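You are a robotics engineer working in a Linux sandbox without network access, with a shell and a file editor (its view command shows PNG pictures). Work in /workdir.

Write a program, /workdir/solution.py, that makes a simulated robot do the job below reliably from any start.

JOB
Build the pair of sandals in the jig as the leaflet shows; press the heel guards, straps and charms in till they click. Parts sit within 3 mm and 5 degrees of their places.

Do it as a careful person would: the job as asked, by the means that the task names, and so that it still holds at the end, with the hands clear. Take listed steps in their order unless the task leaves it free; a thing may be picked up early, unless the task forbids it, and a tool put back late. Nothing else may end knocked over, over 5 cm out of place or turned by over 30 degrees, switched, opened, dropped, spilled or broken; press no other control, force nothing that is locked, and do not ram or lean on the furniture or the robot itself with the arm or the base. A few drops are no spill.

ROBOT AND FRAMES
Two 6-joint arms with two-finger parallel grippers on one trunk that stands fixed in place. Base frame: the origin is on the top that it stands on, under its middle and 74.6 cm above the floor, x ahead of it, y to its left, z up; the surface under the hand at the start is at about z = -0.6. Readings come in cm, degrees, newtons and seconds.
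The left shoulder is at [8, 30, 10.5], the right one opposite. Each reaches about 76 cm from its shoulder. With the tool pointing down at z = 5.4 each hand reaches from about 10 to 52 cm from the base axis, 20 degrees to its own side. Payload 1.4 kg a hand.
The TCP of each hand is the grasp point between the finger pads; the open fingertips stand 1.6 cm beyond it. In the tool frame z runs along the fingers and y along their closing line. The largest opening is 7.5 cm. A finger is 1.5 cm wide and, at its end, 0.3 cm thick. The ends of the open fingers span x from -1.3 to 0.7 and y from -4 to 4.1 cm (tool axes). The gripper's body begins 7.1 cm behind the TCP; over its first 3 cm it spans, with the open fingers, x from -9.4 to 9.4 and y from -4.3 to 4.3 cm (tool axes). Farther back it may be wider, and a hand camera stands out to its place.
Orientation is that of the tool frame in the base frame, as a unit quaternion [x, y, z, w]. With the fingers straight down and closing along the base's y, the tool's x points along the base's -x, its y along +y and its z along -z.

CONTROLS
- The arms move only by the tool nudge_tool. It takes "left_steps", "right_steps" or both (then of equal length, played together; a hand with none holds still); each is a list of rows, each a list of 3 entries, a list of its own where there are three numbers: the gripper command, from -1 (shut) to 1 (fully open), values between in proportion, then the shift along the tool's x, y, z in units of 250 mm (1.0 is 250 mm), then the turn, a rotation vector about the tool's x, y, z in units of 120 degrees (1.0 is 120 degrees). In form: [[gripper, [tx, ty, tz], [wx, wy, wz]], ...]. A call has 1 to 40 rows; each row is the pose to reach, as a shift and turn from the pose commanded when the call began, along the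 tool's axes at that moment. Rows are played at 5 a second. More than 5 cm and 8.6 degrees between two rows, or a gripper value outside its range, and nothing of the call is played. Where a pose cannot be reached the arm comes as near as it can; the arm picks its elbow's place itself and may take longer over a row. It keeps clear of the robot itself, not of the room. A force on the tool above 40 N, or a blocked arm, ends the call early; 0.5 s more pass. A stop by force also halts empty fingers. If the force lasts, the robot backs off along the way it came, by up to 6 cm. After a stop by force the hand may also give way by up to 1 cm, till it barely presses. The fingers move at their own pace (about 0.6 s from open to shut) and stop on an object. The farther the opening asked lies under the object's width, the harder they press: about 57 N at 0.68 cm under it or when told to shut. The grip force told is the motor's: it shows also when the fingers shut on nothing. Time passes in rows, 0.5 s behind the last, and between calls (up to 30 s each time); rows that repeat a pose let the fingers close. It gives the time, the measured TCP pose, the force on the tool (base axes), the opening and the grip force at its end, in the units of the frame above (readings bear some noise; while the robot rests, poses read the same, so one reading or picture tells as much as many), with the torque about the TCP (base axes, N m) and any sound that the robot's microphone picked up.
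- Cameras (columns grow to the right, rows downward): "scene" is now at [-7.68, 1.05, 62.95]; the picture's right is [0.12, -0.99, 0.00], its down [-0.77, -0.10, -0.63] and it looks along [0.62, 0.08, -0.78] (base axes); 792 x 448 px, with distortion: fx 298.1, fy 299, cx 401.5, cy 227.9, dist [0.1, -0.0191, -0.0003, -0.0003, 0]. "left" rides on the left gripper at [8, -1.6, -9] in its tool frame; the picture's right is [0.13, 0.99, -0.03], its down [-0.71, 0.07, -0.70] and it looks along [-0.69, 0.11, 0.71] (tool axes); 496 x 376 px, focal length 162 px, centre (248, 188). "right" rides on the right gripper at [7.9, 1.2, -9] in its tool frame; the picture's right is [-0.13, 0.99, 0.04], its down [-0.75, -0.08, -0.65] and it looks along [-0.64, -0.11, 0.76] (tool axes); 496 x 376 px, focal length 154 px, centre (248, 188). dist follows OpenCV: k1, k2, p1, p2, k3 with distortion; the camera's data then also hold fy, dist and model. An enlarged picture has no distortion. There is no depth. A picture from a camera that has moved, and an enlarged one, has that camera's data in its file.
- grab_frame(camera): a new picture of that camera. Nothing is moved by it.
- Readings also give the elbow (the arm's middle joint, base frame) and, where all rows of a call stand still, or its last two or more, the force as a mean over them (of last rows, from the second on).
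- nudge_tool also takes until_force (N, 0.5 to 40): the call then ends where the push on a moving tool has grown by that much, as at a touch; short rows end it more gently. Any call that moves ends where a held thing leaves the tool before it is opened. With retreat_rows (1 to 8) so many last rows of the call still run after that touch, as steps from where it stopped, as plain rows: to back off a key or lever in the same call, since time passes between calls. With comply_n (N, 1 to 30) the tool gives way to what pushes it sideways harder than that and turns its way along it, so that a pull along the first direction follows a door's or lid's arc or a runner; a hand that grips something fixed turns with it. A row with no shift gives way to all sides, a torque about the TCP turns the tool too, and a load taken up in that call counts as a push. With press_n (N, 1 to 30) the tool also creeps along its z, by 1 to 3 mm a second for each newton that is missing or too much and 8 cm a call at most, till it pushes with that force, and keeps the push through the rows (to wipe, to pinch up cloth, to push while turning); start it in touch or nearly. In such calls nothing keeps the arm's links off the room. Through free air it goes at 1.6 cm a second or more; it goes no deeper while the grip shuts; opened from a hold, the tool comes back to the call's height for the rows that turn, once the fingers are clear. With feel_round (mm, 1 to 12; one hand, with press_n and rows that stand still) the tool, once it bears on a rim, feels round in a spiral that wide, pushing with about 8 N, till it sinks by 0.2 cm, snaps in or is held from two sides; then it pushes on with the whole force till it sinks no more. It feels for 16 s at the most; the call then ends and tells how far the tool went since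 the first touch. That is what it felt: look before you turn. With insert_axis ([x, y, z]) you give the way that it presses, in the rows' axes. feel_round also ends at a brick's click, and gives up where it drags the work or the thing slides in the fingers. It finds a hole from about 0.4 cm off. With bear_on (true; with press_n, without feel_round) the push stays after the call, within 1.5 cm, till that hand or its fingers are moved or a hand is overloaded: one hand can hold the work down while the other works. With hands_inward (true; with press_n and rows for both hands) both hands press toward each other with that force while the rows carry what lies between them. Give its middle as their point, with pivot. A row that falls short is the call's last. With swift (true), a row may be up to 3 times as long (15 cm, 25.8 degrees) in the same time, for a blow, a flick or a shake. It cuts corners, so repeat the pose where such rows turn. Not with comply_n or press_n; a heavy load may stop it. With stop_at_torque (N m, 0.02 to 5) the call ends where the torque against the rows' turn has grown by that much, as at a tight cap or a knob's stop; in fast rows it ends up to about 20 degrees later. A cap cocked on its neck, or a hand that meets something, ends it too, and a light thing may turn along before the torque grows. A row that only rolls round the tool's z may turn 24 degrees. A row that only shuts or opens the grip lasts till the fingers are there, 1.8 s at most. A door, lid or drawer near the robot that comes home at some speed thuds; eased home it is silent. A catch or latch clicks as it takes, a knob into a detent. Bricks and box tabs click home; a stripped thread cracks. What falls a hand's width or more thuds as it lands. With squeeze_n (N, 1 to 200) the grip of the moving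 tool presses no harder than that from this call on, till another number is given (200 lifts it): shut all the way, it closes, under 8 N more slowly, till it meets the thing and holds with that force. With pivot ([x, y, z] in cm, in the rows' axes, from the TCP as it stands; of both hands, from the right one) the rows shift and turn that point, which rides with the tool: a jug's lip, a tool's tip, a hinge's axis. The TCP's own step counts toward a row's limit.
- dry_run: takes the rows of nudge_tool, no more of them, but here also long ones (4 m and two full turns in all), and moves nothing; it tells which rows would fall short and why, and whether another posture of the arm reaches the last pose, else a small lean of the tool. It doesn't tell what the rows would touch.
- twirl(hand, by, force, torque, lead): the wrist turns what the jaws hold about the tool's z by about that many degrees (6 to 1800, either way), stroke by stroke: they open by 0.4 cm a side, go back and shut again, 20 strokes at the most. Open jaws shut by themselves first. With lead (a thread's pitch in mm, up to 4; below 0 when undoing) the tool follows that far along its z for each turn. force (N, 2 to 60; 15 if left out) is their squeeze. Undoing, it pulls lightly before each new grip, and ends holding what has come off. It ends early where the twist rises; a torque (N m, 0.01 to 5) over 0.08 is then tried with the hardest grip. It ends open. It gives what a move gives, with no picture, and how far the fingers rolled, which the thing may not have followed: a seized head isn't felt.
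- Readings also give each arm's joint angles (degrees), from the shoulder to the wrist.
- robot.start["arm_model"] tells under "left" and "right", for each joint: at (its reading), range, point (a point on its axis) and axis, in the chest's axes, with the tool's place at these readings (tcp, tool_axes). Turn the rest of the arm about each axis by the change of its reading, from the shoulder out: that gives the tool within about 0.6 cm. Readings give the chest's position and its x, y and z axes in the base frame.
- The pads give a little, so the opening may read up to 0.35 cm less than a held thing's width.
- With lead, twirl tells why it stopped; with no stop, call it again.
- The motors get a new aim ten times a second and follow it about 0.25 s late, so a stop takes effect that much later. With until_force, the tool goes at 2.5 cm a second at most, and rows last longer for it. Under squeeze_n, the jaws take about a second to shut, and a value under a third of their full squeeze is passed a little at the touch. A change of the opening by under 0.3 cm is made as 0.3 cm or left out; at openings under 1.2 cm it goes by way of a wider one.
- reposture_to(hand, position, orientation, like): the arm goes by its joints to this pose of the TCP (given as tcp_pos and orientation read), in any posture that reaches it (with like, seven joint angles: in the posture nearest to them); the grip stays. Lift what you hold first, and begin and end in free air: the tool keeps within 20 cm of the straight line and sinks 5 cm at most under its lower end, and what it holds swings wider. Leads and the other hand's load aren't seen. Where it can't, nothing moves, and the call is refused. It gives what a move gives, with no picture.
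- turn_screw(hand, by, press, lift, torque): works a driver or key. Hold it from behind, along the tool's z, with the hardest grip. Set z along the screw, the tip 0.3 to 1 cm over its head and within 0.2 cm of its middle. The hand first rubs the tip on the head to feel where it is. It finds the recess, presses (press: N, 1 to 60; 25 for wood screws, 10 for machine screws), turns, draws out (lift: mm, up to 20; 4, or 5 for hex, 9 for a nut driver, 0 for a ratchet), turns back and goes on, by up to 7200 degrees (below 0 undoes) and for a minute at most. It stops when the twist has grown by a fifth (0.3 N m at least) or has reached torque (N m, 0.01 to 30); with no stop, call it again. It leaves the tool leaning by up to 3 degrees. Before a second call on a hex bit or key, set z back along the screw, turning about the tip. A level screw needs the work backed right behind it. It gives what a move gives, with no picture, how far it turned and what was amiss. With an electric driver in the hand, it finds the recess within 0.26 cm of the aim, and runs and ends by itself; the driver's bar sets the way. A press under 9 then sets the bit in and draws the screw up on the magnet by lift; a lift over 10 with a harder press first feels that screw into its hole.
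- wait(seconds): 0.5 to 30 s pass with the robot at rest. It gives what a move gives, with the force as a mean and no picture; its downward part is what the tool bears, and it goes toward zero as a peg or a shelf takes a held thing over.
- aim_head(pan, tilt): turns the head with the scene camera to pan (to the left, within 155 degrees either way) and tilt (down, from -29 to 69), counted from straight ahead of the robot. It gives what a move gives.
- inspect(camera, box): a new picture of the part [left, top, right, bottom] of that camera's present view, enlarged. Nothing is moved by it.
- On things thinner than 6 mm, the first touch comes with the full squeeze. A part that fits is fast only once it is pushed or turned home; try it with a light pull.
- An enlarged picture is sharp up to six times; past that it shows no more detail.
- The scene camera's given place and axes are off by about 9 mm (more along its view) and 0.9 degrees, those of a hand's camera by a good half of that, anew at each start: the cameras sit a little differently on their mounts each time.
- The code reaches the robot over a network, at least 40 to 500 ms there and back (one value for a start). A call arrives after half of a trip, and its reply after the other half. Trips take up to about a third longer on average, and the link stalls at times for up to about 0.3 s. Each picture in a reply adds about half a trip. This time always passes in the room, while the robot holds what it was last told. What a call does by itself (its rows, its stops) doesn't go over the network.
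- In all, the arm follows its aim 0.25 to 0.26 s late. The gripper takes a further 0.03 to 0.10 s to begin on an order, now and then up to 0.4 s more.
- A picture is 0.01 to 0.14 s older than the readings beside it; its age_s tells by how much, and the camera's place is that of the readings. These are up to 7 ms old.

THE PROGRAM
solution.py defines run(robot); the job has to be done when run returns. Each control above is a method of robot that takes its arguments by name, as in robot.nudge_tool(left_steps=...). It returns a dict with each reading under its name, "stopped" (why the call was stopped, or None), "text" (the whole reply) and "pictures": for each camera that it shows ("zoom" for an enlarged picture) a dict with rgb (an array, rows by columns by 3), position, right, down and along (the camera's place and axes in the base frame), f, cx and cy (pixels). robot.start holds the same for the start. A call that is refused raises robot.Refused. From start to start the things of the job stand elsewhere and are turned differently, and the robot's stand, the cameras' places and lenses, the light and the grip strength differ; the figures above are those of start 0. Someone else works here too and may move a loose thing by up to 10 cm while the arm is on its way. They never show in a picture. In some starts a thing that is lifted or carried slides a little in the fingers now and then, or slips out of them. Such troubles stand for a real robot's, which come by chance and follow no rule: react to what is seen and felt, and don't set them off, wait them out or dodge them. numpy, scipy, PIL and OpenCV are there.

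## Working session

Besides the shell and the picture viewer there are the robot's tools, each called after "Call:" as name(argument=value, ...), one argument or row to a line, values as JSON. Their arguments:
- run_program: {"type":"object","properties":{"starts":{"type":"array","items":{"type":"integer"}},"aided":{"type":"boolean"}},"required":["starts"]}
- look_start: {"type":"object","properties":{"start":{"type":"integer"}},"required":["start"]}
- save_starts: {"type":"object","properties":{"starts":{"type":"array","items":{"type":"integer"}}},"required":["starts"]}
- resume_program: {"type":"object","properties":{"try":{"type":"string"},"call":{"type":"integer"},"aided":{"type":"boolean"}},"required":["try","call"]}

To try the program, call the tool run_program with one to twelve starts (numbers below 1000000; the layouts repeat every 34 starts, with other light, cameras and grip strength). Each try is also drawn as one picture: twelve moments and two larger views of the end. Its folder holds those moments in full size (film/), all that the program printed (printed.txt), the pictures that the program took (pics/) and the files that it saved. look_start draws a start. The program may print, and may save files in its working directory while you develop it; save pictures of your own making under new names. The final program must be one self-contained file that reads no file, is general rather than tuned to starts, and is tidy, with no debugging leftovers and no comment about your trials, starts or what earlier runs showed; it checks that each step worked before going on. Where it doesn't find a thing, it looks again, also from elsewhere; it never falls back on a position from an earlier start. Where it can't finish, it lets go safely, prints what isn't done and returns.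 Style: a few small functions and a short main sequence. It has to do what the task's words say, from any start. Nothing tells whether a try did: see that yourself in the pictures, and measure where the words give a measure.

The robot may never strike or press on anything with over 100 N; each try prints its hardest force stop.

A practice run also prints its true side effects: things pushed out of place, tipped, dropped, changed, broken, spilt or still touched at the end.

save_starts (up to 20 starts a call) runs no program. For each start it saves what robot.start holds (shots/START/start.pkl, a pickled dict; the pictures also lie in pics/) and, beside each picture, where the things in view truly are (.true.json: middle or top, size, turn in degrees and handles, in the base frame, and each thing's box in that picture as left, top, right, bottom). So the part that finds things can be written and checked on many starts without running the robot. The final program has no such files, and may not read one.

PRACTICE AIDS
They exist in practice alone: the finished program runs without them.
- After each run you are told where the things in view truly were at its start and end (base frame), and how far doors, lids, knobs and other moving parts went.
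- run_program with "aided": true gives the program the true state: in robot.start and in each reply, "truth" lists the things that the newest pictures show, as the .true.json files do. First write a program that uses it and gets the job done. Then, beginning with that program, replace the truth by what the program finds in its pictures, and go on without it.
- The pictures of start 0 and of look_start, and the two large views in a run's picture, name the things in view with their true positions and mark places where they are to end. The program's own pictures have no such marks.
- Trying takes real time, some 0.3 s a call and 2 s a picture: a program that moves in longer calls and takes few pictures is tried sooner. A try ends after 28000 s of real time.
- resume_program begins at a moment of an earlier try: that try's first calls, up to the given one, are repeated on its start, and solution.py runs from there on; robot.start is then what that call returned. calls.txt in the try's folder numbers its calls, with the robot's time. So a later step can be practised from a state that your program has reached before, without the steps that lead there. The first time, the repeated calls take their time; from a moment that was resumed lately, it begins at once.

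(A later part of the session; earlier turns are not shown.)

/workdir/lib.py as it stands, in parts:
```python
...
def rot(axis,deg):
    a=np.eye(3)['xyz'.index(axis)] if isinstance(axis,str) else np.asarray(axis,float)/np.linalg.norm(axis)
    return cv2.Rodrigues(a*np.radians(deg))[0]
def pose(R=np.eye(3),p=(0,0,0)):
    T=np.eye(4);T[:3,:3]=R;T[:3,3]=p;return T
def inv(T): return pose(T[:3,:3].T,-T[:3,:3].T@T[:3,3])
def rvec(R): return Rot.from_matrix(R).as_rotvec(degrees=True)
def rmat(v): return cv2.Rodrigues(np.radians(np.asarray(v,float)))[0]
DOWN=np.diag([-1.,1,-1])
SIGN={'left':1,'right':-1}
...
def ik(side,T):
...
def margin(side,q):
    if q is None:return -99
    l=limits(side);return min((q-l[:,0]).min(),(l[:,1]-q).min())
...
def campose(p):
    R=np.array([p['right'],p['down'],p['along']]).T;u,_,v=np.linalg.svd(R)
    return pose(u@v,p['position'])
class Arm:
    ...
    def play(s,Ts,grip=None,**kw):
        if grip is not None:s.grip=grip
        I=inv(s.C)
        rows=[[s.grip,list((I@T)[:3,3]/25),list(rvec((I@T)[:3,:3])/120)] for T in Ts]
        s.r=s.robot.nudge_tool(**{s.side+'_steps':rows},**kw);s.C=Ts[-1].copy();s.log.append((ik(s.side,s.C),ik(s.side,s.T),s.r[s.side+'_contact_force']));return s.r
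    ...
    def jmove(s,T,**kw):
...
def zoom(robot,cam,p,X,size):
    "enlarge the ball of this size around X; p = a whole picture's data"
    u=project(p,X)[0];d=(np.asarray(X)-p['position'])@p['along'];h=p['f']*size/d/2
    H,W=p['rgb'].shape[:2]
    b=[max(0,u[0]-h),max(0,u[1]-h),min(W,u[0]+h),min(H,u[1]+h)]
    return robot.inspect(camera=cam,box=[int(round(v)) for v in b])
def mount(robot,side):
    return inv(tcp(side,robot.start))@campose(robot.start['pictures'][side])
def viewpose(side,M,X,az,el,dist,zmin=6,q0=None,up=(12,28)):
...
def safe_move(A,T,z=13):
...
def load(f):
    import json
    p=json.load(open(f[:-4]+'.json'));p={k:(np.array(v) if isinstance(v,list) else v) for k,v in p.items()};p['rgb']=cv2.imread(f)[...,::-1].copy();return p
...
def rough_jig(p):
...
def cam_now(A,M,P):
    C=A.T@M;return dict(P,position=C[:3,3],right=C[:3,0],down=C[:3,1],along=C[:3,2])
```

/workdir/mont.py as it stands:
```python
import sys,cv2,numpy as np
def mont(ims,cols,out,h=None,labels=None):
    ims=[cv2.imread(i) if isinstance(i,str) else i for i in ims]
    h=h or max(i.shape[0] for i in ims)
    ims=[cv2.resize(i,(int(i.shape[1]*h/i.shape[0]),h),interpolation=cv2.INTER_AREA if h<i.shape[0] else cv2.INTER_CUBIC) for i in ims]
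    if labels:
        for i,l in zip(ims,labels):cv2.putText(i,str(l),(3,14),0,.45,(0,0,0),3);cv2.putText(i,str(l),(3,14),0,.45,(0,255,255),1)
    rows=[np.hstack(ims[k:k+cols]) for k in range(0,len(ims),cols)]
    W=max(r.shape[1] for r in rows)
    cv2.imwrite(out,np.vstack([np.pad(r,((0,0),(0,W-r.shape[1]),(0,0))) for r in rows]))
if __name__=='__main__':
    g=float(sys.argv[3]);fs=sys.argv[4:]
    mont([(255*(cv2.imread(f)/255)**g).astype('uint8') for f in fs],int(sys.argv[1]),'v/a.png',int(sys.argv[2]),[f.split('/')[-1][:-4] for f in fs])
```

```bash
cd /workdir
cat > vis.py <<'E'
from lib import *
from scipy.interpolate import CubicSpline
def move(T,X):return np.asarray(X,float)@T[:3,:3].T+T[:3,3]
def unit(v):return v/(np.linalg.norm(v,axis=-1,keepdims=True)+1e-12)
def ring(xy,z):return np.c_[xy,np.full(len(xy),z,float)]
def circle(r,n=24,at=(0,0)):
    a=np.arange(n)*2*np.pi/n;return np.c_[np.cos(a),np.sin(a)]*r+at
def grow(xy,d):
    t=unit(np.roll(xy,-1,0)-xy);a=t+np.roll(t,1,0);return xy+np.c_[a[:,1],-a[:,0]]*(2*np.reshape(d,(-1,1))/(a*a).sum(1,keepdims=True))
def rounded(w,h,r,n=4):
    a=np.radians(np.linspace(0,90,n))
    return np.vstack([np.c_[np.cos(a+k*np.pi/2),np.sin(a+k*np.pi/2)]*r+[sx*(w/2-r),sy*(h/2-r)] for k,(sx,sy) in enumerate([(1,1),(-1,1),(-1,-1),(1,-1)])])
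def smooth(xy,n=48):
    xy=np.vstack([xy,xy[:1]]);return CubicSpline(np.arange(len(xy)),xy,bc_type='periodic')(np.arange(n)*(len(xy)-1)/n)
def loft(*rings):
    "triangles of the closed solid through these rings"
    R=np.array([0*rings[0]+rings[0].mean(0),*rings,0*rings[-1]+rings[-1].mean(0)]);S=np.roll(R,-1,1)
    t=np.concatenate([np.stack(c,2).reshape(-1,3,3) for c in((R[:-1],S[:-1],S[1:]),(R[:-1],S[1:],R[1:]))])
    t=t[np.linalg.norm(np.cross(t[:,1]-t[:,0],t[:,2]-t[:,0]),axis=1)>1e-9]
    return t if np.linalg.det(t).sum()>0 else t[:,::-1]
class Mesh:
    def __init__(s,solids,marks=(),step=.25,like=None):
        s.tri=np.concatenate(solids)
        n=unit(np.cross(s.tri[:,1]-s.tri[:,0],s.tri[:,2]-s.tri[:,0]))
        A,B=s.tri.reshape(-1,3),np.roll(s.tri,-1,1).reshape(-1,3)
        if like is None:
            key=[(tuple(a),tuple(b)) for a,b in zip(A.round(5),B.round(5))];at={k:i for i,k in enumerate(key)}
            pair=np.array([(i,at[b,a]) for i,(a,b) in enumerate(key) if at.get((b,a),-1)>i])
            pair=pair[(n[pair[:,0]//3]*n[pair[:,1]//3]).sum(1)<.9999]
        else:pair=like.pair
        s.pair=pair
        A,B,N1,N2=A[pair[:,0]],B[pair[:,0]],n[pair[:,0]//3],n[pair[:,1]//3]
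        sharp=(N1*N2).sum(1)<.72;tone=np.zeros(len(A))
        for line,k in marks:  # closed lines on faces that look up; k=+1: brighter inside, -1 darker
            up=np.tile([0,0,1.],(len(line),1))
            A,B,N1,N2=np.r_[A,line],np.r_[B,np.roll(line,-1,0)],np.r_[N1,up],np.r_[N2,up]
            sharp=np.r_[sharp,up[:,2]>0];tone=np.r_[tone,up[:,2]*k]
        L=np.linalg.norm(B-A,axis=1)
        s.count=np.maximum(1,np.round(L/step)).astype(int) if like is None else like.count
        i=np.repeat(np.arange(len(A)),s.count);f=np.concatenate([(np.arange(c)+.5)/c for c in s.count])
        s.P,s.D=A[i]+(B-A)[i]*f[:,None],unit(B-A)[i]
        s.N1,s.N2,s.sharp,s.tone,s.w=N1[i],N2[i],sharp[i],tone[i],np.minimum(1,(L/s.count)[i]/step)
        s.V=np.unique(s.tri.reshape(-1,3).round(4),axis=0)
def hidden(X,tri,slack=.06):
    "which points (camera at the origin) lie behind these triangles"
    det=np.linalg.det(tri);tri,det=tri[det<-1e-9],det[det<-1e-9]
    a,b,c=(X.astype('f')@np.cross(tri[:,i-1],tri[:,i]).T.astype('f') for i in range(3))
    return ((a<=0)&(b<=0)&(c<=0)&((a+b+c)*(1-slack/np.linalg.norm(X,axis=1))[:,None].astype('f')<det.astype('f'))).any(1)
class View:
    def __init__(s,p,T=None):
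        s.T=campose(p) if T is None else T
        s.rgb=p['rgb'];s.f=np.array([p['f'],p.get('fy',p['f'])]);s.c=np.array([p['cx'],p['cy']])-.5;s.lv={}
    def px(s,x):return x[:,:2]/np.maximum(x[:,2:],1e-3)*s.f+s.c
    def at(s,X):return s.px(move(inv(s.T),X))
    def blurred(s,k):
        if k not in s.lv:s.lv[k]=cv2.GaussianBlur(s.rgb.astype('f'),(0,0),.7*k)
        return s.lv[k]
def edges(mesh,T,view,others=None):
    "indices of the edge samples in sight, their pixels and normals (pointing outward on the outline)"
    C=inv(view.T)@T;eye=inv(C)[:3,3];d=unit(eye-mesh.P)
    f1,f2=(mesh.N1*d).sum(1),(mesh.N2*d).sum(1);outline=f1*f2<0
    x=move(C,mesh.P);u=view.px(x);H,W=view.rgb.shape[:2]
    i=np.flatnonzero((outline|(mesh.sharp&(f1>.05)&(f2>.05)))&(x[:,2]>2)&(u>3).all(1)&(u<[W-4,H-4]).all(1))
    tri=move(C,mesh.tri)
    if others is not None:tri=np.r_[tri,move(inv(view.T),others)]
    i=i[~hidden(x[i],tri)]
    t=view.px(x[i]+mesh.D[i]@C[:3,:3].T*.01)-u[i];short=np.linalg.norm(t,axis=1)*x[i,2]/view.f[0]*100
    t=unit(t);n=np.c_[-t[:,1],t[:,0]]*np.where(f1[i]>0,1,-1)[:,None]
    return i,u[i],n,outline[i],np.minimum(short,1)*mesh.w[i]
def scan(view,u,n,k,tone):
    "edge candidates across each sample: offsets (px) and strengths"
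    o=np.arange(-9,10)*k;t=n[:,::-1]*[1,-1]
    g=(u[:,None,None]+n[:,None,None]*o[:,None,None]+t[:,None,None]*np.array([-1.2,0,1.2])[:,None]*k).astype('f').reshape(len(u),-1,2)
    c=cv2.remap(view.blurred(k),g,None,cv2.INTER_LINEAR,borderMode=cv2.BORDER_REPLICATE).reshape(len(u),-1,3,3).mean(2)
    d=(c[:,2:]-c[:,:-2]);grey=d.mean(2);m=np.sqrt(grey**2+3*d.var(2))/np.sqrt(c[:,1:-1].mean(2)+15)
    a,b,e=m[:,:-2],m[:,1:-1],m[:,2:];peak=(b>a)&(b>=e)
    off=o[2:-2]+k*np.where(peak,(e-a)/np.maximum(2*(2*b-a-e),1e-6),0)
    return off,peak*b*b/(b*b+.5)*np.where(grey[:,1:-1]*tone[:,None]>0,.1,1)
def fit(mesh,T0,views,sig=(.5,.5,.5,5,5,5),others=None,levels=(4,2,1,1),start=None,axes=np.eye(3),full=False):
    T=(T0 if start is None else start).copy();W0=np.kron(np.eye(2),axes.T)/np.array(sig)[:,None];W0=W0.T@W0
    for k in levels:
        seen=[]
        for v in views:
            i,u,n,out,w=edges(mesh,T,v,others)
            if len(i)>3:seen.append((v,i,u,n,w,*scan(v,u,n,k,mesh.tone[i])))
        if not seen:return T,0.
        for s in k*np.array([3,2.2,1.6,1.2,.9,.7]):
            H=W0.copy();g=-W0@np.r_[T[:3,3]-T0[:3,3],rvec(T[:3,:3]@T0[:3,:3].T)];good=total=0;res=[]
            for v,i,u,n,w,off,strength in seen:
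                X=move(T,mesh.P[i]);x=move(inv(v.T),X);p=v.px(x)
                r=off-((p-u)*n).sum(1)[:,None];like=strength*np.exp(-.5*(r/s)**2);j=like.argmax(1);a=np.arange(len(j));r,like=r[a,j],like[a,j]
                G=(np.c_[n*v.f,-(n*(p-v.c)).sum(1)]/x[:,2:])@v.T[:3,:3].T
                Jm=np.c_[G,np.radians(np.cross(X-T[:3,3],G))];ww=w*like/(like+.15)/(s*s*4)
                H+=Jm.T@(Jm*ww[:,None]);g+=Jm.T@(ww*r);good+=(w*like).sum();total+=w.sum();res.append((v,i,p+n*r[:,None],n,w*like/(like+.15),r))
            d=np.linalg.solve(H,g);T=pose(rmat(d[3:])@T[:3,:3],T[:3,3]+d[:3])
    return (T,good/total,res,np.sqrt(np.diag(np.linalg.inv(H)))) if full else (T,good/total)
def draw(view,items,scale=1,others=None,gamma=.7):
    im=cv2.resize((255*(view.rgb/255)**gamma).astype('uint8'),None,fx=scale,fy=scale,interpolation=cv2.INTER_CUBIC)
    for m,T in items:
        i,u,n,out,w=edges(m,T,view,others)
        for p,o in zip(u,out):cv2.circle(im,tuple(int(round((c+.5)*scale-.5)) for c in p),0 if scale<2 else 1,(255,0,0) if o else (0,0,255),-1)
    return im
def bundle(make,p0,obs,rounds=3,psig=.1,hold=None,others=None):
    "obs: list of [T, views, sig]; refines shape parameters and poses together"
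    p=np.array(p0,float)
    for it in range(rounds):
        m=make(p,None);dP=np.stack([(make(p+1e-3*e,m).P-m.P)/1e-3 for e in np.eye(len(p))],-1)
        H=np.diag(np.ones(len(p))/np.array(psig)**2);g=H@(p0-p);sc=[];rms=[]
        for o in obs:
            if len(o)==3:o.append(o[0].copy())
            T,s,res,_=fit(m,o[3],o[1],o[2],levels=(2,1,1) if it==0 else (1,1),start=o[0],full=True,others=o[4] if len(o)>4 else None);o[0]=T;sc.append(s)
            W0=np.diag(1/np.array(o[2])**2);A=W0.copy();b=-W0@np.r_[T[:3,3]-o[3][:3,3],rvec(T[:3,:3]@o[3][:3,:3].T)];Bm=np.zeros((6,len(p)))
            for v,i,u,n,w,r in res:
                X=move(T,m.P[i]);x=move(inv(v.T),X);px=v.px(x);r=((u-px)*n).sum(1);w=w/2
                G=(np.c_[n*v.f,-(n*(px-v.c)).sum(1)]/x[:,2:])@v.T[:3,:3].T
                Jm=np.c_[G,np.radians(np.cross(X-T[:3,3],G))];Js=np.einsum('ij,ijk->ik',G@T[:3,:3],dP[i])
                A+=Jm.T@(Jm*w[:,None]);b+=Jm.T@(w*r);Bm+=Jm.T@(Js*w[:,None]);H+=Js.T@(Js*w[:,None]);g+=Js.T@(w*r);rms.append(np.sqrt((w*r*r).sum()/w.sum()))
            H-=Bm.T@np.linalg.solve(A,Bm);g-=Bm.T@np.linalg.solve(A,b)
        p=p+np.linalg.solve(H,g);print('round',it,'score %.3f rms %.2f'%(np.mean(sc),np.mean(rms)))
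    return p,np.sqrt(np.diag(np.linalg.inv(H)))
E
cat > t1.py <<'E'
from vis import *
import pickle,time
# right pocket control points (jig frame, x right, y toe), ccw from heel
pk=np.array([(0,-8.6),(1.6,-8.3),(2.7,-7),(3.0,-5),(3.25,-2),(3.5,1),(3.55,4),(3.05,6.4),(1.7,8.1),(-.2,8.6),(-2,8),(-3.2,6.4),(-3.6,4),(-3.55,1),(-3.25,-2),(-2.95,-5),(-2.6,-7),(-1.6,-8.3)])
nk=len(pk);nrm=grow(pk,1)-pk
def make(p,like):
    o=smooth(pk+nrm*p[:nk,None],54)+[4.8,0];w,h,r,dz,tab=p[nk:]
    out=rounded(w,h,r)
    m=Mesh([loft(ring(out,-dz),ring(out,0))],[(ring(o,0),1),(ring(o[::-1]*[-1,1],0),1)],.5,like)
    return m
p0=np.r_[np.zeros(nk),21,21,.5,.8,0]
d=pickle.load(open('runs/010_start0/data.pkl','rb'))
m=make(p0,None);ims=[]
for side,p,T,q in d['data'][::6]:
    v=View(p);t=time.time();J,s=fit(m,d['J'],[v],(2,2,1,5,5,5),levels=(8,4,2,1,1));print(side,J[:3,3],rvec(J[:3,:3]@rot('z',90)),round(s,2),round(time.time()-t,2))
    ims.append(draw(v,[(m,J)])[...,::-1].copy())
from mont import mont
mont(ims[:6],3,'v/a.png',376)
E
python3 t1.py
```

```text
left [38.56 -2.31  0.53] [0.7  0.64 2.98] 0.47 0.04
left [38.33 -2.83  1.08] [1.87 0.5  1.89] 0.49 0.02
left [38.39 -2.5   1.05] [-2.69 -0.74  3.53] 0.48 0.03
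left [38.14 -3.26  0.9 ] [1.35 0.64 3.45] 0.37 0.03
right [37.27 -2.06  0.53] [ 1.53  1.59 -0.26] 0.38 0.03
right [38.13 -2.7   1.38] [ 4.54  1.59 -0.53] 0.42 0.03
right [37.7  -3.47  1.02] [2.   0.75 0.54] 0.43 0.03
right [36.99 -3.39  0.98] [2.03 2.96 0.56] 0.53 0.03
scene [37.6  -2.57  0.89] [0.01 1.33 2.43] 0.59 0.04
```

View /workdir/v/a.png

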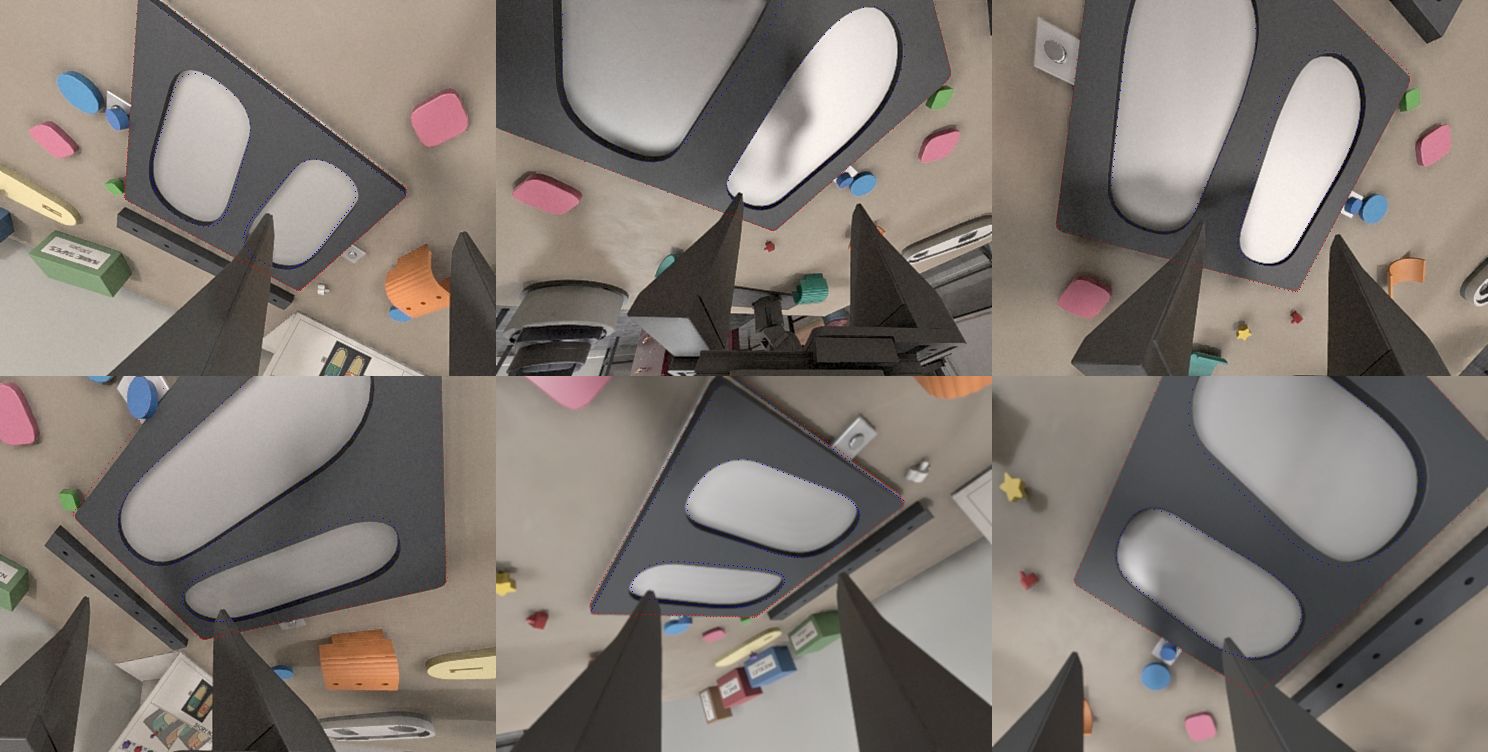

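```bash
cd /workdir; python3 - <<'E'
s=open('vis.py').read()
a=s.index('def loft(');b=s.index('class View')
s=s[:a]+'''def skin(*rings):
    R=np.array(rings);S=np.roll(R,-1,1)
    t=np.concatenate([np.stack(c,2).reshape(-1,3,3) for c in((R[:-1],S[:-1],S[1:]),(R[:-1],S[1:],R[1:]))])
    return t[np.linalg.norm(np.cross(t[:,1]-t[:,0],t[:,2]-t[:,0]),axis=1)>1e-9]
def hub(r):return 0*r+r.mean(0)
def loft(*rings):
    "triangles of the closed solid through these rings"
    t=skin(hub(rings[0]),*rings,hub(rings[-1]))
    return t if np.linalg.det(t).sum()>0 else t[:,::-1]
def prism(xy,z0,z1):return loft(ring(xy,z0),ring(xy,z1))
def cavity(xy,z0,z1):
    return skin(ring(grow(xy,.01),z1),ring(xy,z1),ring(xy,z0),ring(grow(xy,-.01),z0))
class Mesh:
    def __init__(s,solids,step=.25,like=None,keep=None):
        s.tri=np.concatenate(solids)
        n=unit(np.cross(s.tri[:,1]-s.tri[:,0],s.tri[:,2]-s.tri[:,0]))
        A,B=s.tri.reshape(-1,3),np.roll(s.tri,-1,1).reshape(-1,3)
        if like is None:
            key=[(tuple(a),tuple(b)) for a,b in zip(A.round(5),B.round(5))];at={k:i for i,k in enumerate(key)}
            pair=np.array([(i,at[b,a]) for i,(a,b) in enumerate(key) if at.get((b,a),-1)>i])
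            pair=pair[(n[pair[:,0]//3]*n[pair[:,1]//3]).sum(1)<.9999]
        else:pair=like.pair
        s.pair=pair
        A,B,N1,N2=A[pair[:,0]],B[pair[:,0]],n[pair[:,0]//3],n[pair[:,1]//3]
        L=np.linalg.norm(B-A,axis=1)
        s.count=np.maximum(1,np.round(L/step)).astype(int) if like is None else like.count
        i=np.repeat(np.arange(len(A)),s.count);f=np.concatenate([(np.arange(c)+.5)/c for c in s.count])
        s.P,s.D=A[i]+(B-A)[i]*f[:,None],unit(B-A)[i]
        s.N1,s.N2,s.w=N1[i],N2[i],np.minimum(1,(L/s.count)[i]/step)
        if keep:s.w=s.w*keep(s.P)
        s.sharp=(s.N1*s.N2).sum(1)<.72;s.convex=(np.cross(s.N1,s.N2)*s.D).sum(1)>0
        s.V=np.unique(s.tri.reshape(-1,3).round(4),axis=0)
def hidden(X,tri,slack=.04):
    "which points (camera at the origin) lie behind the back faces among these triangles"
    det=np.linalg.det(tri);tri,det=tri[det>1e-9],det[det>1e-9]
    a,b,c=(X.astype('f')@np.cross(tri[:,i-1],tri[:,i]).T.astype('f') for i in range(3))
    return ((a>=0)&(b>=0)&(c>=0)&((a+b+c)*(1-slack/np.linalg.norm(X,axis=1))[:,None].astype('f')>det.astype('f'))).any(1)
'''+s[b:]
s=s.replace("outline=f1*f2<0","outline=(f1*f2<0)&mesh.convex").replace("&(x[:,2]>2)","&(mesh.w>0)&(x[:,2]>2)")
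s=s.replace("def scan(view,u,n,k,tone)","def scan(view,u,n,k)").replace("*np.where(grey[:,1:-1]*tone[:,None]>0,.1,1)","").replace(",k,mesh.tone[i])",",k)")
open('vis.py','w').write(s)
E
cat > t1.py <<'E'
from vis import *
import pickle,time
pk=np.array([(0,-8.6),(1.6,-8.3),(2.7,-7),(3.0,-5),(3.25,-2),(3.5,1),(3.55,4),(3.05,6.4),(1.7,8.1),(-.2,8.6),(-2,8),(-3.2,6.4),(-3.6,4),(-3.55,1),(-3.25,-2),(-2.95,-5),(-2.6,-7),(-1.6,-8.3)])
nk=len(pk);nrm=grow(pk,1)-pk
def make(p,like):
    o=smooth(pk+nrm*p[:nk,None],54)+[4.8,0];w,h,r,dz,dp,db=p[nk:]
    out=rounded(w,h,r)
    return Mesh([prism(out,-dz,0),prism(out,-db,-dz-.001),cavity(o,-dp,0),cavity(o[::-1]*[-1,1],-dp,0)],.5,like,keep=lambda P:abs(P[:,2]+dz+.001)>1e-4)
p0=np.r_[np.zeros(nk),21,21,.5,.8,.7,1.1]
if __name__=='__main__':
  obs=[];m=make(p0,None);keys=[]
  for s in (0,6,7,12):
    d=pickle.load(open(f'runs/010_start{s}/data.pkl','rb'))
    for k,(side,p,T,q) in enumerate(d['data']):
        v=View(p);J,sc=fit(m,d['J'],[v],(2,2,1,5,5,5),levels=(8,4,2,1,1));obs.append([J,[v],(2,2,2,5,5,5)]);keys.append((s,k))
  ps=np.r_[np.full(nk,.3),1e-3,.3,.3,.3,.3,.3]
  p,sd=bundle(make,p0,obs,4,ps);print(p,sd)
  m=make(p,None)
  for o in obs:o[0],sc=fit(m,o[3],o[1],o[2],levels=(4,2,1));
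  p0[:]=p;p,sd=bundle(make,p0,obs,3,ps);np.set_printoptions(precision=3);print(p,sd)
  m=make(p,None);out={}
  for k,o in zip(keys,obs):out[k]=fit(m,o[0],o[1],o[2],levels=(4,2,1,1))
  print(np.sort([o[1] for o in out.values()])[::10])
  pickle.dump((p,out),open('jigfit.pkl','wb'));print(pk+nrm*p[:nk,None])
  from mont import mont
  mont([draw(o[1][0],[(m,o[0])],2)[...,::-1].copy() for o in obs[54:150:48]],2,'v/a.png',600)
E
time python3 t1.py
```

```text
round 0 score 0.432 rms 0.73
round 1 score 0.472 rms 0.70
round 2 score 0.509 rms 0.68
round 3 score 0.548 rms 0.64
[ 0.    0.05  0.08  0.11  0.11  0.1   0.11  0.11 -0.02 -0.07 -0.07 -0.17 -0.23 -0.24 -0.18 -0.07 -0.06 -0.09 21.   20.92  0.53  0.59  0.57  0.94] [0.   0.   0.   0.   0.   0.   0.   0.   0.01 0.01 0.01 0.   0.   0.   0.   0.   0.   0.   0.   0.01 0.01 0.   0.   0.  ]
round 0 score 0.588 rms 0.60
round 1 score 0.630 rms 0.56
round 2 score 0.678 rms 0.49
[ 0.026  0.088  0.241  0.29   0.278  0.258  0.237  0.156  0.027 -0.029 -0.046 -0.169 -0.25  -0.27  -0.19  -0.084 -0.057 -0.085 21.    20.976  0.529  0.6
  0.603  0.949] [0.005 0.004 0.004 0.003 0.003 0.003 0.003 0.004 0.005 0.005 0.005 0.005 0.004 0.003 0.003 0.003 0.004 0.004 0.001 0.006 0.011 0.004 0.003 0.005]
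[0.117 0.178 0.283 0.39  0.65  0.7   0.735 0.752 0.766 0.776 0.793 0.8   0.806 0.814 0.826 0.837 0.848 0.858 0.872 0.892]
[[ 0.    -8.627]
 [ 1.647 -8.38 ]
 [ 2.928 -7.104]
 [ 3.288 -5.034]
 [ 3.527 -2.023]
 [ 3.758  0.987]
 [ 3.788  4.023]
 [ 3.195  6.468]
 [ 1.715  8.124]
 [-0.199  8.57 ]
 [-1.972  7.961]
 [-3.04   6.332]
 [-3.349  3.981]
 [-3.28   1.016]
 [-3.061 -1.981]
 [-2.867 -4.989]
 [-2.546 -6.976]
 [-1.553 -8.223]]
real	0m28.952s
user	0m27.159s
sys	0m1.899s
```

View /workdir/v/a.png

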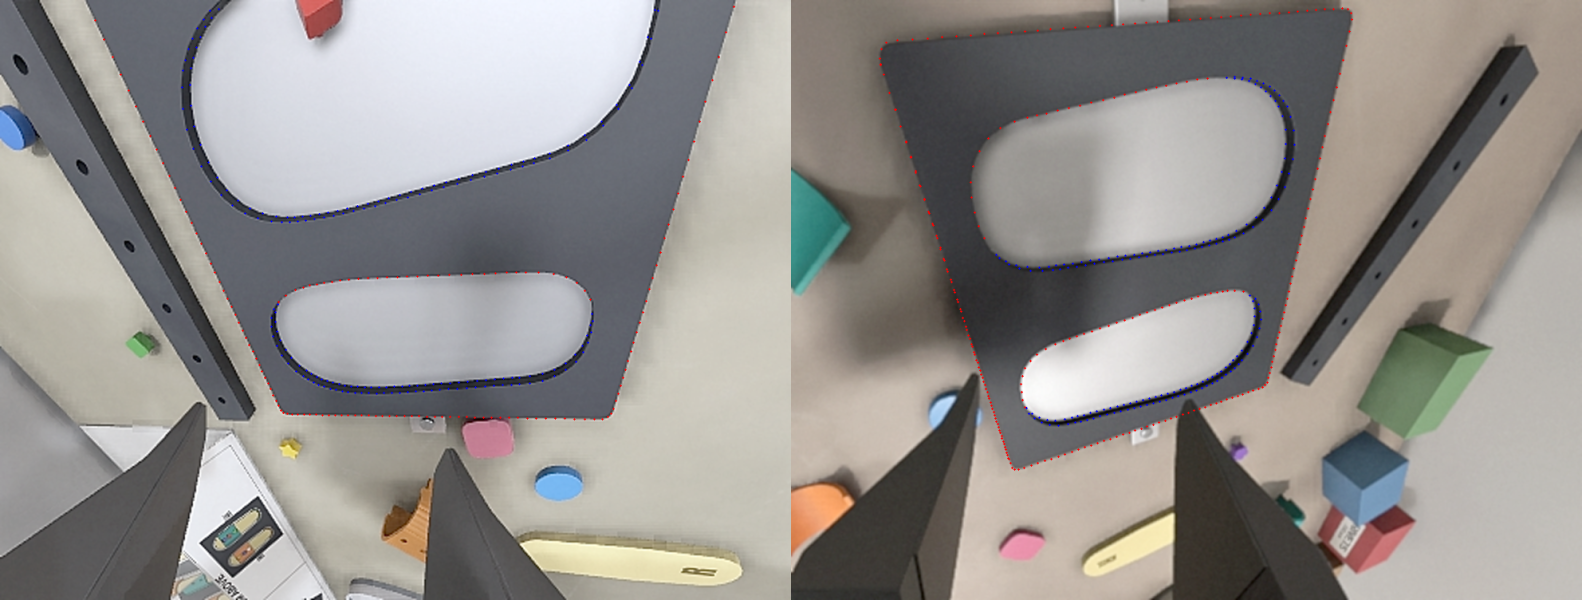

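```bash
cd /workdir; cat > t2.py <<'E'
from t1 import *
p,out=pickle.load(open('jigfit.pkl','rb'));m=make(p,None);rng=np.random.default_rng(0);obs=[];keys=[]
for s in (0,6,7,12):
    d=pickle.load(open(f'runs/010_start{s}/data.pkl','rb'))
    for k,(side,pic,T,q) in enumerate(d['data']):
        v=View(pic);J,sc=out[s,k]
        for t in range(25):
            if sc>.7:break
            J0=d['J'];E=pose(rmat(rng.normal(0,2,3)));c=v.T
            J1,s1=fit(m,J0,[v],(2,2,2,5,5,5),levels=(8,4,2,1,1),start=pose(E[:3,:3]@J0[:3,:3],J0[:3,3]+rng.normal(0,.7,3)))
            if s1>sc:J,sc=J1,s1
        if sc>.55:obs.append([J,[v],(20,20,20,50,50,50)]);keys.append((s,k))
print(len(obs))
p,sd=bundle(make,p,obs,4,np.r_[np.full(nk,.3),1e-3,.3,.3,.3,.3,.3]);np.set_printoptions(precision=3);print(p[nk:]);print((pk+nrm*p[:nk,None]+[4.8,0]).round(2).tolist())
m=make(p,None)
pickle.dump((p,{k:fit(m,o[0],o[1],o[2],levels=(1,1)) for k,o in zip(keys,obs)}),open('jigfit2.pkl','wb'))
E
python3 t2.py
cat > t3.py <<'E'
from vis import *
import pickle
from scipy.optimize import least_squares
_,out=pickle.load(open('jigfit2.pkl','rb'))
def lever(q,side='left'):
    "gravity moment arms about each joint for unit masses at elbow, wrist, hand"
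    b=np.array([6,30*SIGN[side],10.5]);R1=rot('z',q[0])
    p2=np.array([2.,0,0]);p3=p2+rot('y',q[1])@[0,0,L1];p4=p3+rot('y',q[1]+q[2]+A2)@[0,0,L2];Ra=rot('y',q[1]+q[2]+q[3]);p5=p4+Ra@[0,0,7.4]
    R5=Ra@rot('x',q[4]);R6=R5@rot('z',q[5]);h=p5+R6@[.5,0,7];g=np.array([0,0,-1.])
    ms=[((p2+p3)/2,1.2,1),((p3+p4)/2,1.,2),((p4+p5)/2,.5,3),(p5,.4,4),(h,.8,5)]
    ax=[None,(p2,[0,1,0]),(p3,[0,1,0]),(p4,[0,1,0]),(p5,Ra[:,0]),(p5,R5[:,2])]
    return np.array([0]+[sum(m*np.cross(c-ax[j][0],g)@ax[j][1] for c,m,k in ms if k>=j) for j in range(1,6)])/10
for s in (0,6,7,12):
    d=pickle.load(open(f'runs/010_start{s}/data.pkl','rb'));rows=[]
    for k,(side,pic,T,qc) in enumerate(d['data']):
        if side!='scene' and (s,k) in out and out[s,k][1]>.7:
            q=ik(side,campose(pic)@inv(d['M'][side]));rows.append((side,q,qc,inv(campose(pic))@out[s,k][0],lever(q)))
    for name,use in(('none',''),('off','o'),('off+mount','om'),('+flex','omf'),('+lash g','omfg'),('+lash dir','omfd'),('all','omfgd'),('+sin','omfgs')):
        def res(x,pr=True):
            J=pose(rmat(x[3:6])@d['J'][:3,:3],d['J'][:3,3]+x[:3]);r=[]
            for side,q,qc,CJ,tau in rows:
                y=x[6:].reshape(2,7,6)[int(side=='right')]
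                dq=y[0]*('o' in use)+y[2]*tau*('f' in use)+y[3]*np.tanh(tau*10)*('g' in use)+y[4]*np.tanh((qc-q)*4)*('d' in use)+(y[5]*np.sin(np.radians(q))+y[6]*np.cos(np.radians(q)))*('s' in use)
                M=d['M'][side]@pose(rmat(y[1,3:]*('m' in use)),y[1,:3]*('m' in use))
                F=fk(side,q+dq);E=inv(F)@J@inv(CJ)@inv(M);r.append(np.r_[E[:3,3]*10,rvec(E[:3,:3])*5])
            r=np.array(r)
            return np.r_[r.ravel(),x[6:]/3] if pr else r
        x=least_squares(res,np.zeros(6+84),method='lm').x;r=res(x,False)
        print(s,len(rows),name,'mm',r[:,:3].std(0),'deg',r[:,3:].std(0)/5)
        if name=='all':print(x[:6]);print(np.hstack(x[6:].reshape(2,7,6)[:,:5]))
    if s==6:break
E
time python3 t3.py
```

```text
193
round 0 score 0.797 rms 0.39
round 1 score 0.801 rms 0.38
round 2 score 0.801 rms 0.38
round 3 score 0.801 rms 0.38
[21.    20.999  0.521  0.612  0.618  0.972]
[[4.8, -8.64], [6.45, -8.39], [7.75, -7.11], [8.12, -5.04], [8.35, -2.02], [8.58, 0.99], [8.6, 4.02], [8.01, 6.47], [6.53, 8.14], [4.6, 8.59], [2.82, 7.97], [1.76, 6.33], [1.45, 3.98], [1.52, 1.02], [1.74, -1.98], [1.94, -4.99], [2.25, -6.98], [3.24, -8.23]]
0 45 none mm [3.62 3.26 4.47] deg [0.71 0.56 1.59]
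0 45 off mm [2.3  2.3  0.74] deg [0.47 0.28 0.18]
0 45 off+mount mm [0.69 0.69 0.55] deg [0.15 0.15 0.18]
0 45 +flex mm [0.64 0.57 0.42] deg [0.12 0.09 0.17]
0 45 +lash g mm [0.63 0.57 0.42] deg [0.12 0.08 0.17]
0 45 +lash dir mm [0.41 0.48 0.4 ] deg [0.11 0.09 0.08]
0 45 all mm [0.41 0.46 0.39] deg [0.12 0.08 0.08]
[ 0.25 -0.89 -0.82 -0.21  1.64 -2.01]
[[-0.11  0.51 -0.19 -1.36  2.01  0.86 -0.18  0.29  0.09 -0.03  1.15 -0.68]
 [ 0.37 -0.01 -0.12 -0.35 -1.05 -0.02 -0.53 -0.    0.74 -0.24  0.54 -0.18]
 [ 0.    0.05  0.12  0.18 -0.48 -0.01  0.    0.06  0.05  0.27  0.72 -0.02]
 [ 0.    0.51 -0.19 -0.02  0.26 -0.12  0.    0.29  0.09  0.07  0.09 -0.16]
 [-0.2  -0.04  0.01 -0.01 -0.04 -0.08 -0.19 -0.02  0.01  0.   -0.03 -0.08]]
0 45 +sin mm [0.6  0.52 0.39] deg [0.11 0.08 0.15]
6 44 none mm [6.43 6.87 3.22] deg [1.46 1.61 1.47]
6 44 off mm [3.25 2.14 1.02] deg [0.42 0.27 0.18]
6 44 off+mount mm [0.78 0.58 0.88] deg [0.14 0.14 0.18]
6 44 +flex mm [0.69 0.53 0.62] deg [0.12 0.13 0.16]
6 44 +lash g mm [0.68 0.51 0.62] deg [0.13 0.12 0.15]
6 44 +lash dir mm [0.46 0.46 0.56] deg [0.11 0.13 0.08]
6 44 all mm [0.45 0.4  0.55] deg [0.12 0.12 0.07]
[-1.49  2.06 -0.18  0.18  1.01  0.95]
[[ 0.59 -0.17  1.21  2.82  0.59 -0.73  0.18 -0.25  0.9   1.55  0.32  1.1 ]
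 [-0.36  0.47  0.43  0.39  0.19 -0.73  0.39 -0.04 -0.17  0.45 -0.15  1.18]
 [ 0.    0.05 -0.25  0.47 -0.21  0.01  0.    0.06 -0.07  0.1   0.16  0.05]
 [ 0.   -0.17  1.21  0.12  0.22  0.07  0.   -0.25  0.9   0.12  0.13  0.49]
 [-0.18 -0.03  0.01  0.01 -0.01 -0.05 -0.25 -0.06 -0.06 -0.07 -0.07 -0.08]]
6 44 +sin mm [0.61 0.54 0.61] deg [0.11 0.12 0.12]
real	1m1.089s
user	1m0.864s
sys	0m0.084s
```

```bash
cd /workdir
cat > solution.py <<'E'
import sys,os,time,pickle
sys.path.insert(0,'/workdir')
from lib import *
def run(robot):
    rng=np.random.default_rng(1);t0=time.time()
    arms={s:Arm(robot,s) for s in SIGN}
    P={s:robot.start['pictures'][s] for s in arms};M={s:mount(robot,s) for s in arms}
    J,_=rough_jig(robot.start['pictures']['scene']);data=[]
    def park(s):safe_move(arms[s],pose(rot('z',60*SIGN[s])@DOWN,[20,54*SIGN[s],12]))
    def snap(tag,side,X,size):
        A=arms[side];r=zoom(robot,side,cam_now(A,M[side],P[side]),X,size)
        data.append(dict(tag=tag,side=side,pic=r['pictures']['zoom'],T={s:arms[s].T for s in arms},qc={s:ik(s,arms[s].C) for s in arms},w={s:arms[s].r[s+'_grip_width'] for s in arms}))
    def shoot(tag,side,X,size,dist=16,views=((0,89.5),(0,55),(90,55),(180,55),(270,55),(45,35),(135,35),(225,35),(315,35))):
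        A=arms[side]
        for az,el in views:
            T=viewpose(side,M[side],X,az,el,dist+(2 if el<40 else 0),5.3,A.q,up=(20,32))
            if T is None or T[0,3]>52:continue
            safe_move(A,T,z=9);snap(tag,side,X,size)
    park('right')
    for side in SIGN:
        A=arms[side];n=0
        for tries in range(20000):
            if n>=16:break
            T=pose(rmat([*rng.normal(0,18,2),0])@rot('z',rng.uniform(-180,180))@DOWN,J[:3,3]+[rng.uniform(-16,5),rng.uniform(-14,14),rng.uniform(7,15)])
            if margin(side,ik(side,T))<4 or T[2,2]>-.8:continue
            c=inv(T@M[side])@J[:,3]
            if abs(c[0]/c[2])>.5 or not -.6<c[1]/c[2]<-.1 or c[2]<0:continue
            n+=1;safe_move(A,T,z=10);snap('jig',side,J[:3,3],34)
        if side=='left':
            shoot('soleR',side,[39.2,42.5,1],10);shoot('soleR',side,[31.8,38.5,1],10);shoot('soleR',side,[35.5,40.5,1],20,22,((0,89.5),(90,60),(200,60),(300,60)))
            shoot('strap',side,[33.3,15.5,2],9,18);shoot('bedL',side,[20.2,20.3,0],18,20);shoot('cloud',side,[45.8,10,0],4);shoot('round',side,[41.9,19.6,0],5)
        else:
            shoot('guard',side,[33.8,-26.8,.5],8);shoot('ball',side,[38.1,-14.3,.5],4);shoot('star',side,[21.1,-10.3,.1],4);shoot('heart',side,[23.9,-16.1,.1],4)
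            shoot('green',side,[48,-13.8,.1],4);shoot('square',side,[46.6,-20.1,0],6);shoot('flower',side,[60.1,-26.5,1],4,18);shoot('rack',side,[53,-2,1],24,22)
        park(side)
    L,R=arms['left'],arms['right']
    safe_move(R,pose(DOWN,[33,-8,11]))
    safe_move(L,pose(rot('z',-90)@rot('y',-35)@DOWN,[33,13,14]))
    for g in (1,-1):
        for yaw in (-60,-20,0,25,60,90,130):
            R.jmove(pose(rot('z',yaw)@DOWN,[33,-8,9]),grip=g);R.play([R.C]*2)
            snap('finger','left',(R.T@[-1,0,-2,1])[:3],14)
        snap('own','right',R.T[:3,3],11)
    R.play([R.C]*5,grip=-.5);snap('own','right',R.T[:3,3],6)
    pickle.dump(dict(data=data,J=J,M=M),open('data.pkl','wb'))
    print(time.time()-t0,len(data))
E
```

```text
(no output)
```

Call:
run_program(
  starts=[0],
)

```text
start 0: the program ran to its end; ended at 514 s after 408 calls; force stops 2, the hardest at 63 N; side effects: none; picture: runs/011_start0/film.png
truly, at the start (base frame, cm): left-foot sandal sole middle [42.6, -45.7, 0.5], turned -108.0 degrees; round heel cushion middle [41.9, 19.6, -0.2], turned 24.0 degrees; square toe cushion middle [21.4, 4.5, -0.2], turned 162.0 degrees; left-foot footbed middle [20.2, 20.3, -0.1], turned 94.0 degrees; right-foot sandal sole middle [35.5, 40.5, 0.5], turned -61.0 degrees; round heel cushion middle [38.9, -17.7, -0.2], turned -42.0 degrees; square toe cushion middle [46.6, -20.1, -0.2], turned 146.0 degrees; right-foot footbed middle [58.6, -26.1, -0.1], turned 175.0 degrees; orange heel guard middle [33.8, -26.8, 0.5], turned 134.0 degrees; orange sandal strap middle [33.3, 15.5, 1.7], turned 85.0 degrees; yellow star charm middle [21.1, -10.3, 0.1], turned -25.0 degrees; blue ball charm middle [38.1, -14.3, 0.5], turned 117.0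 degrees; white cloud charm middle [45.8, 10.0, 0.0], turned 38.0 degrees; teal heel guard middle [15.2, -7.8, 0.5], turned -8.0 degrees; teal sandal strap middle [17.3, -31.9, 1.7], turned -153.0 degrees; purple flower charm middle [60.1, -26.5, 1.0], turned 105.0 degrees
truly, at the end (base frame, cm): left-foot sandal sole middle [42.6, -45.7, 0.5], turned -108.0 degrees; round heel cushion middle [41.9, 19.6, -0.2], turned 24.0 degrees; square toe cushion middle [21.4, 4.5, -0.2], turned 162.0 degrees; left-foot footbed middle [20.8, 15.4, -0.1], turned 143.0 degrees; right-foot sandal sole middle [35.3, 40.7, 0.5], turned -60.0 degrees; round heel cushion middle [38.9, -17.7, -0.2], turned -42.0 degrees; square toe cushion middle [43.0, -29.1, -0.2], turned 140.0 degrees; right-foot footbed middle [58.6, -26.1, -0.1], turned 175.0 degrees; orange heel guard middle [33.8, -26.8, 0.5], turned 134.0 degrees; orange sandal strap middle [33.3, 15.4, 1.7], turned 85.0 degrees; yellow star charm middle [21.1, -10.3, 0.1], turned -25.0 degrees; blue ball charm middle [38.1, -14.3, 0.5], turned 117.0 degrees; white cloud charm middle [45.8, 10.0, 0.0], turned 38.0 degrees; teal heel guard middle [15.2, -7.8, 0.5], turned -8.0 degrees; teal sandal strap middle [17.3, -31.9, 1.7], turned -153.0 degrees; purple flower charm middle [60.1, -26.5, 1.0], turned 105.0 degrees
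331.5884153842926 116
```

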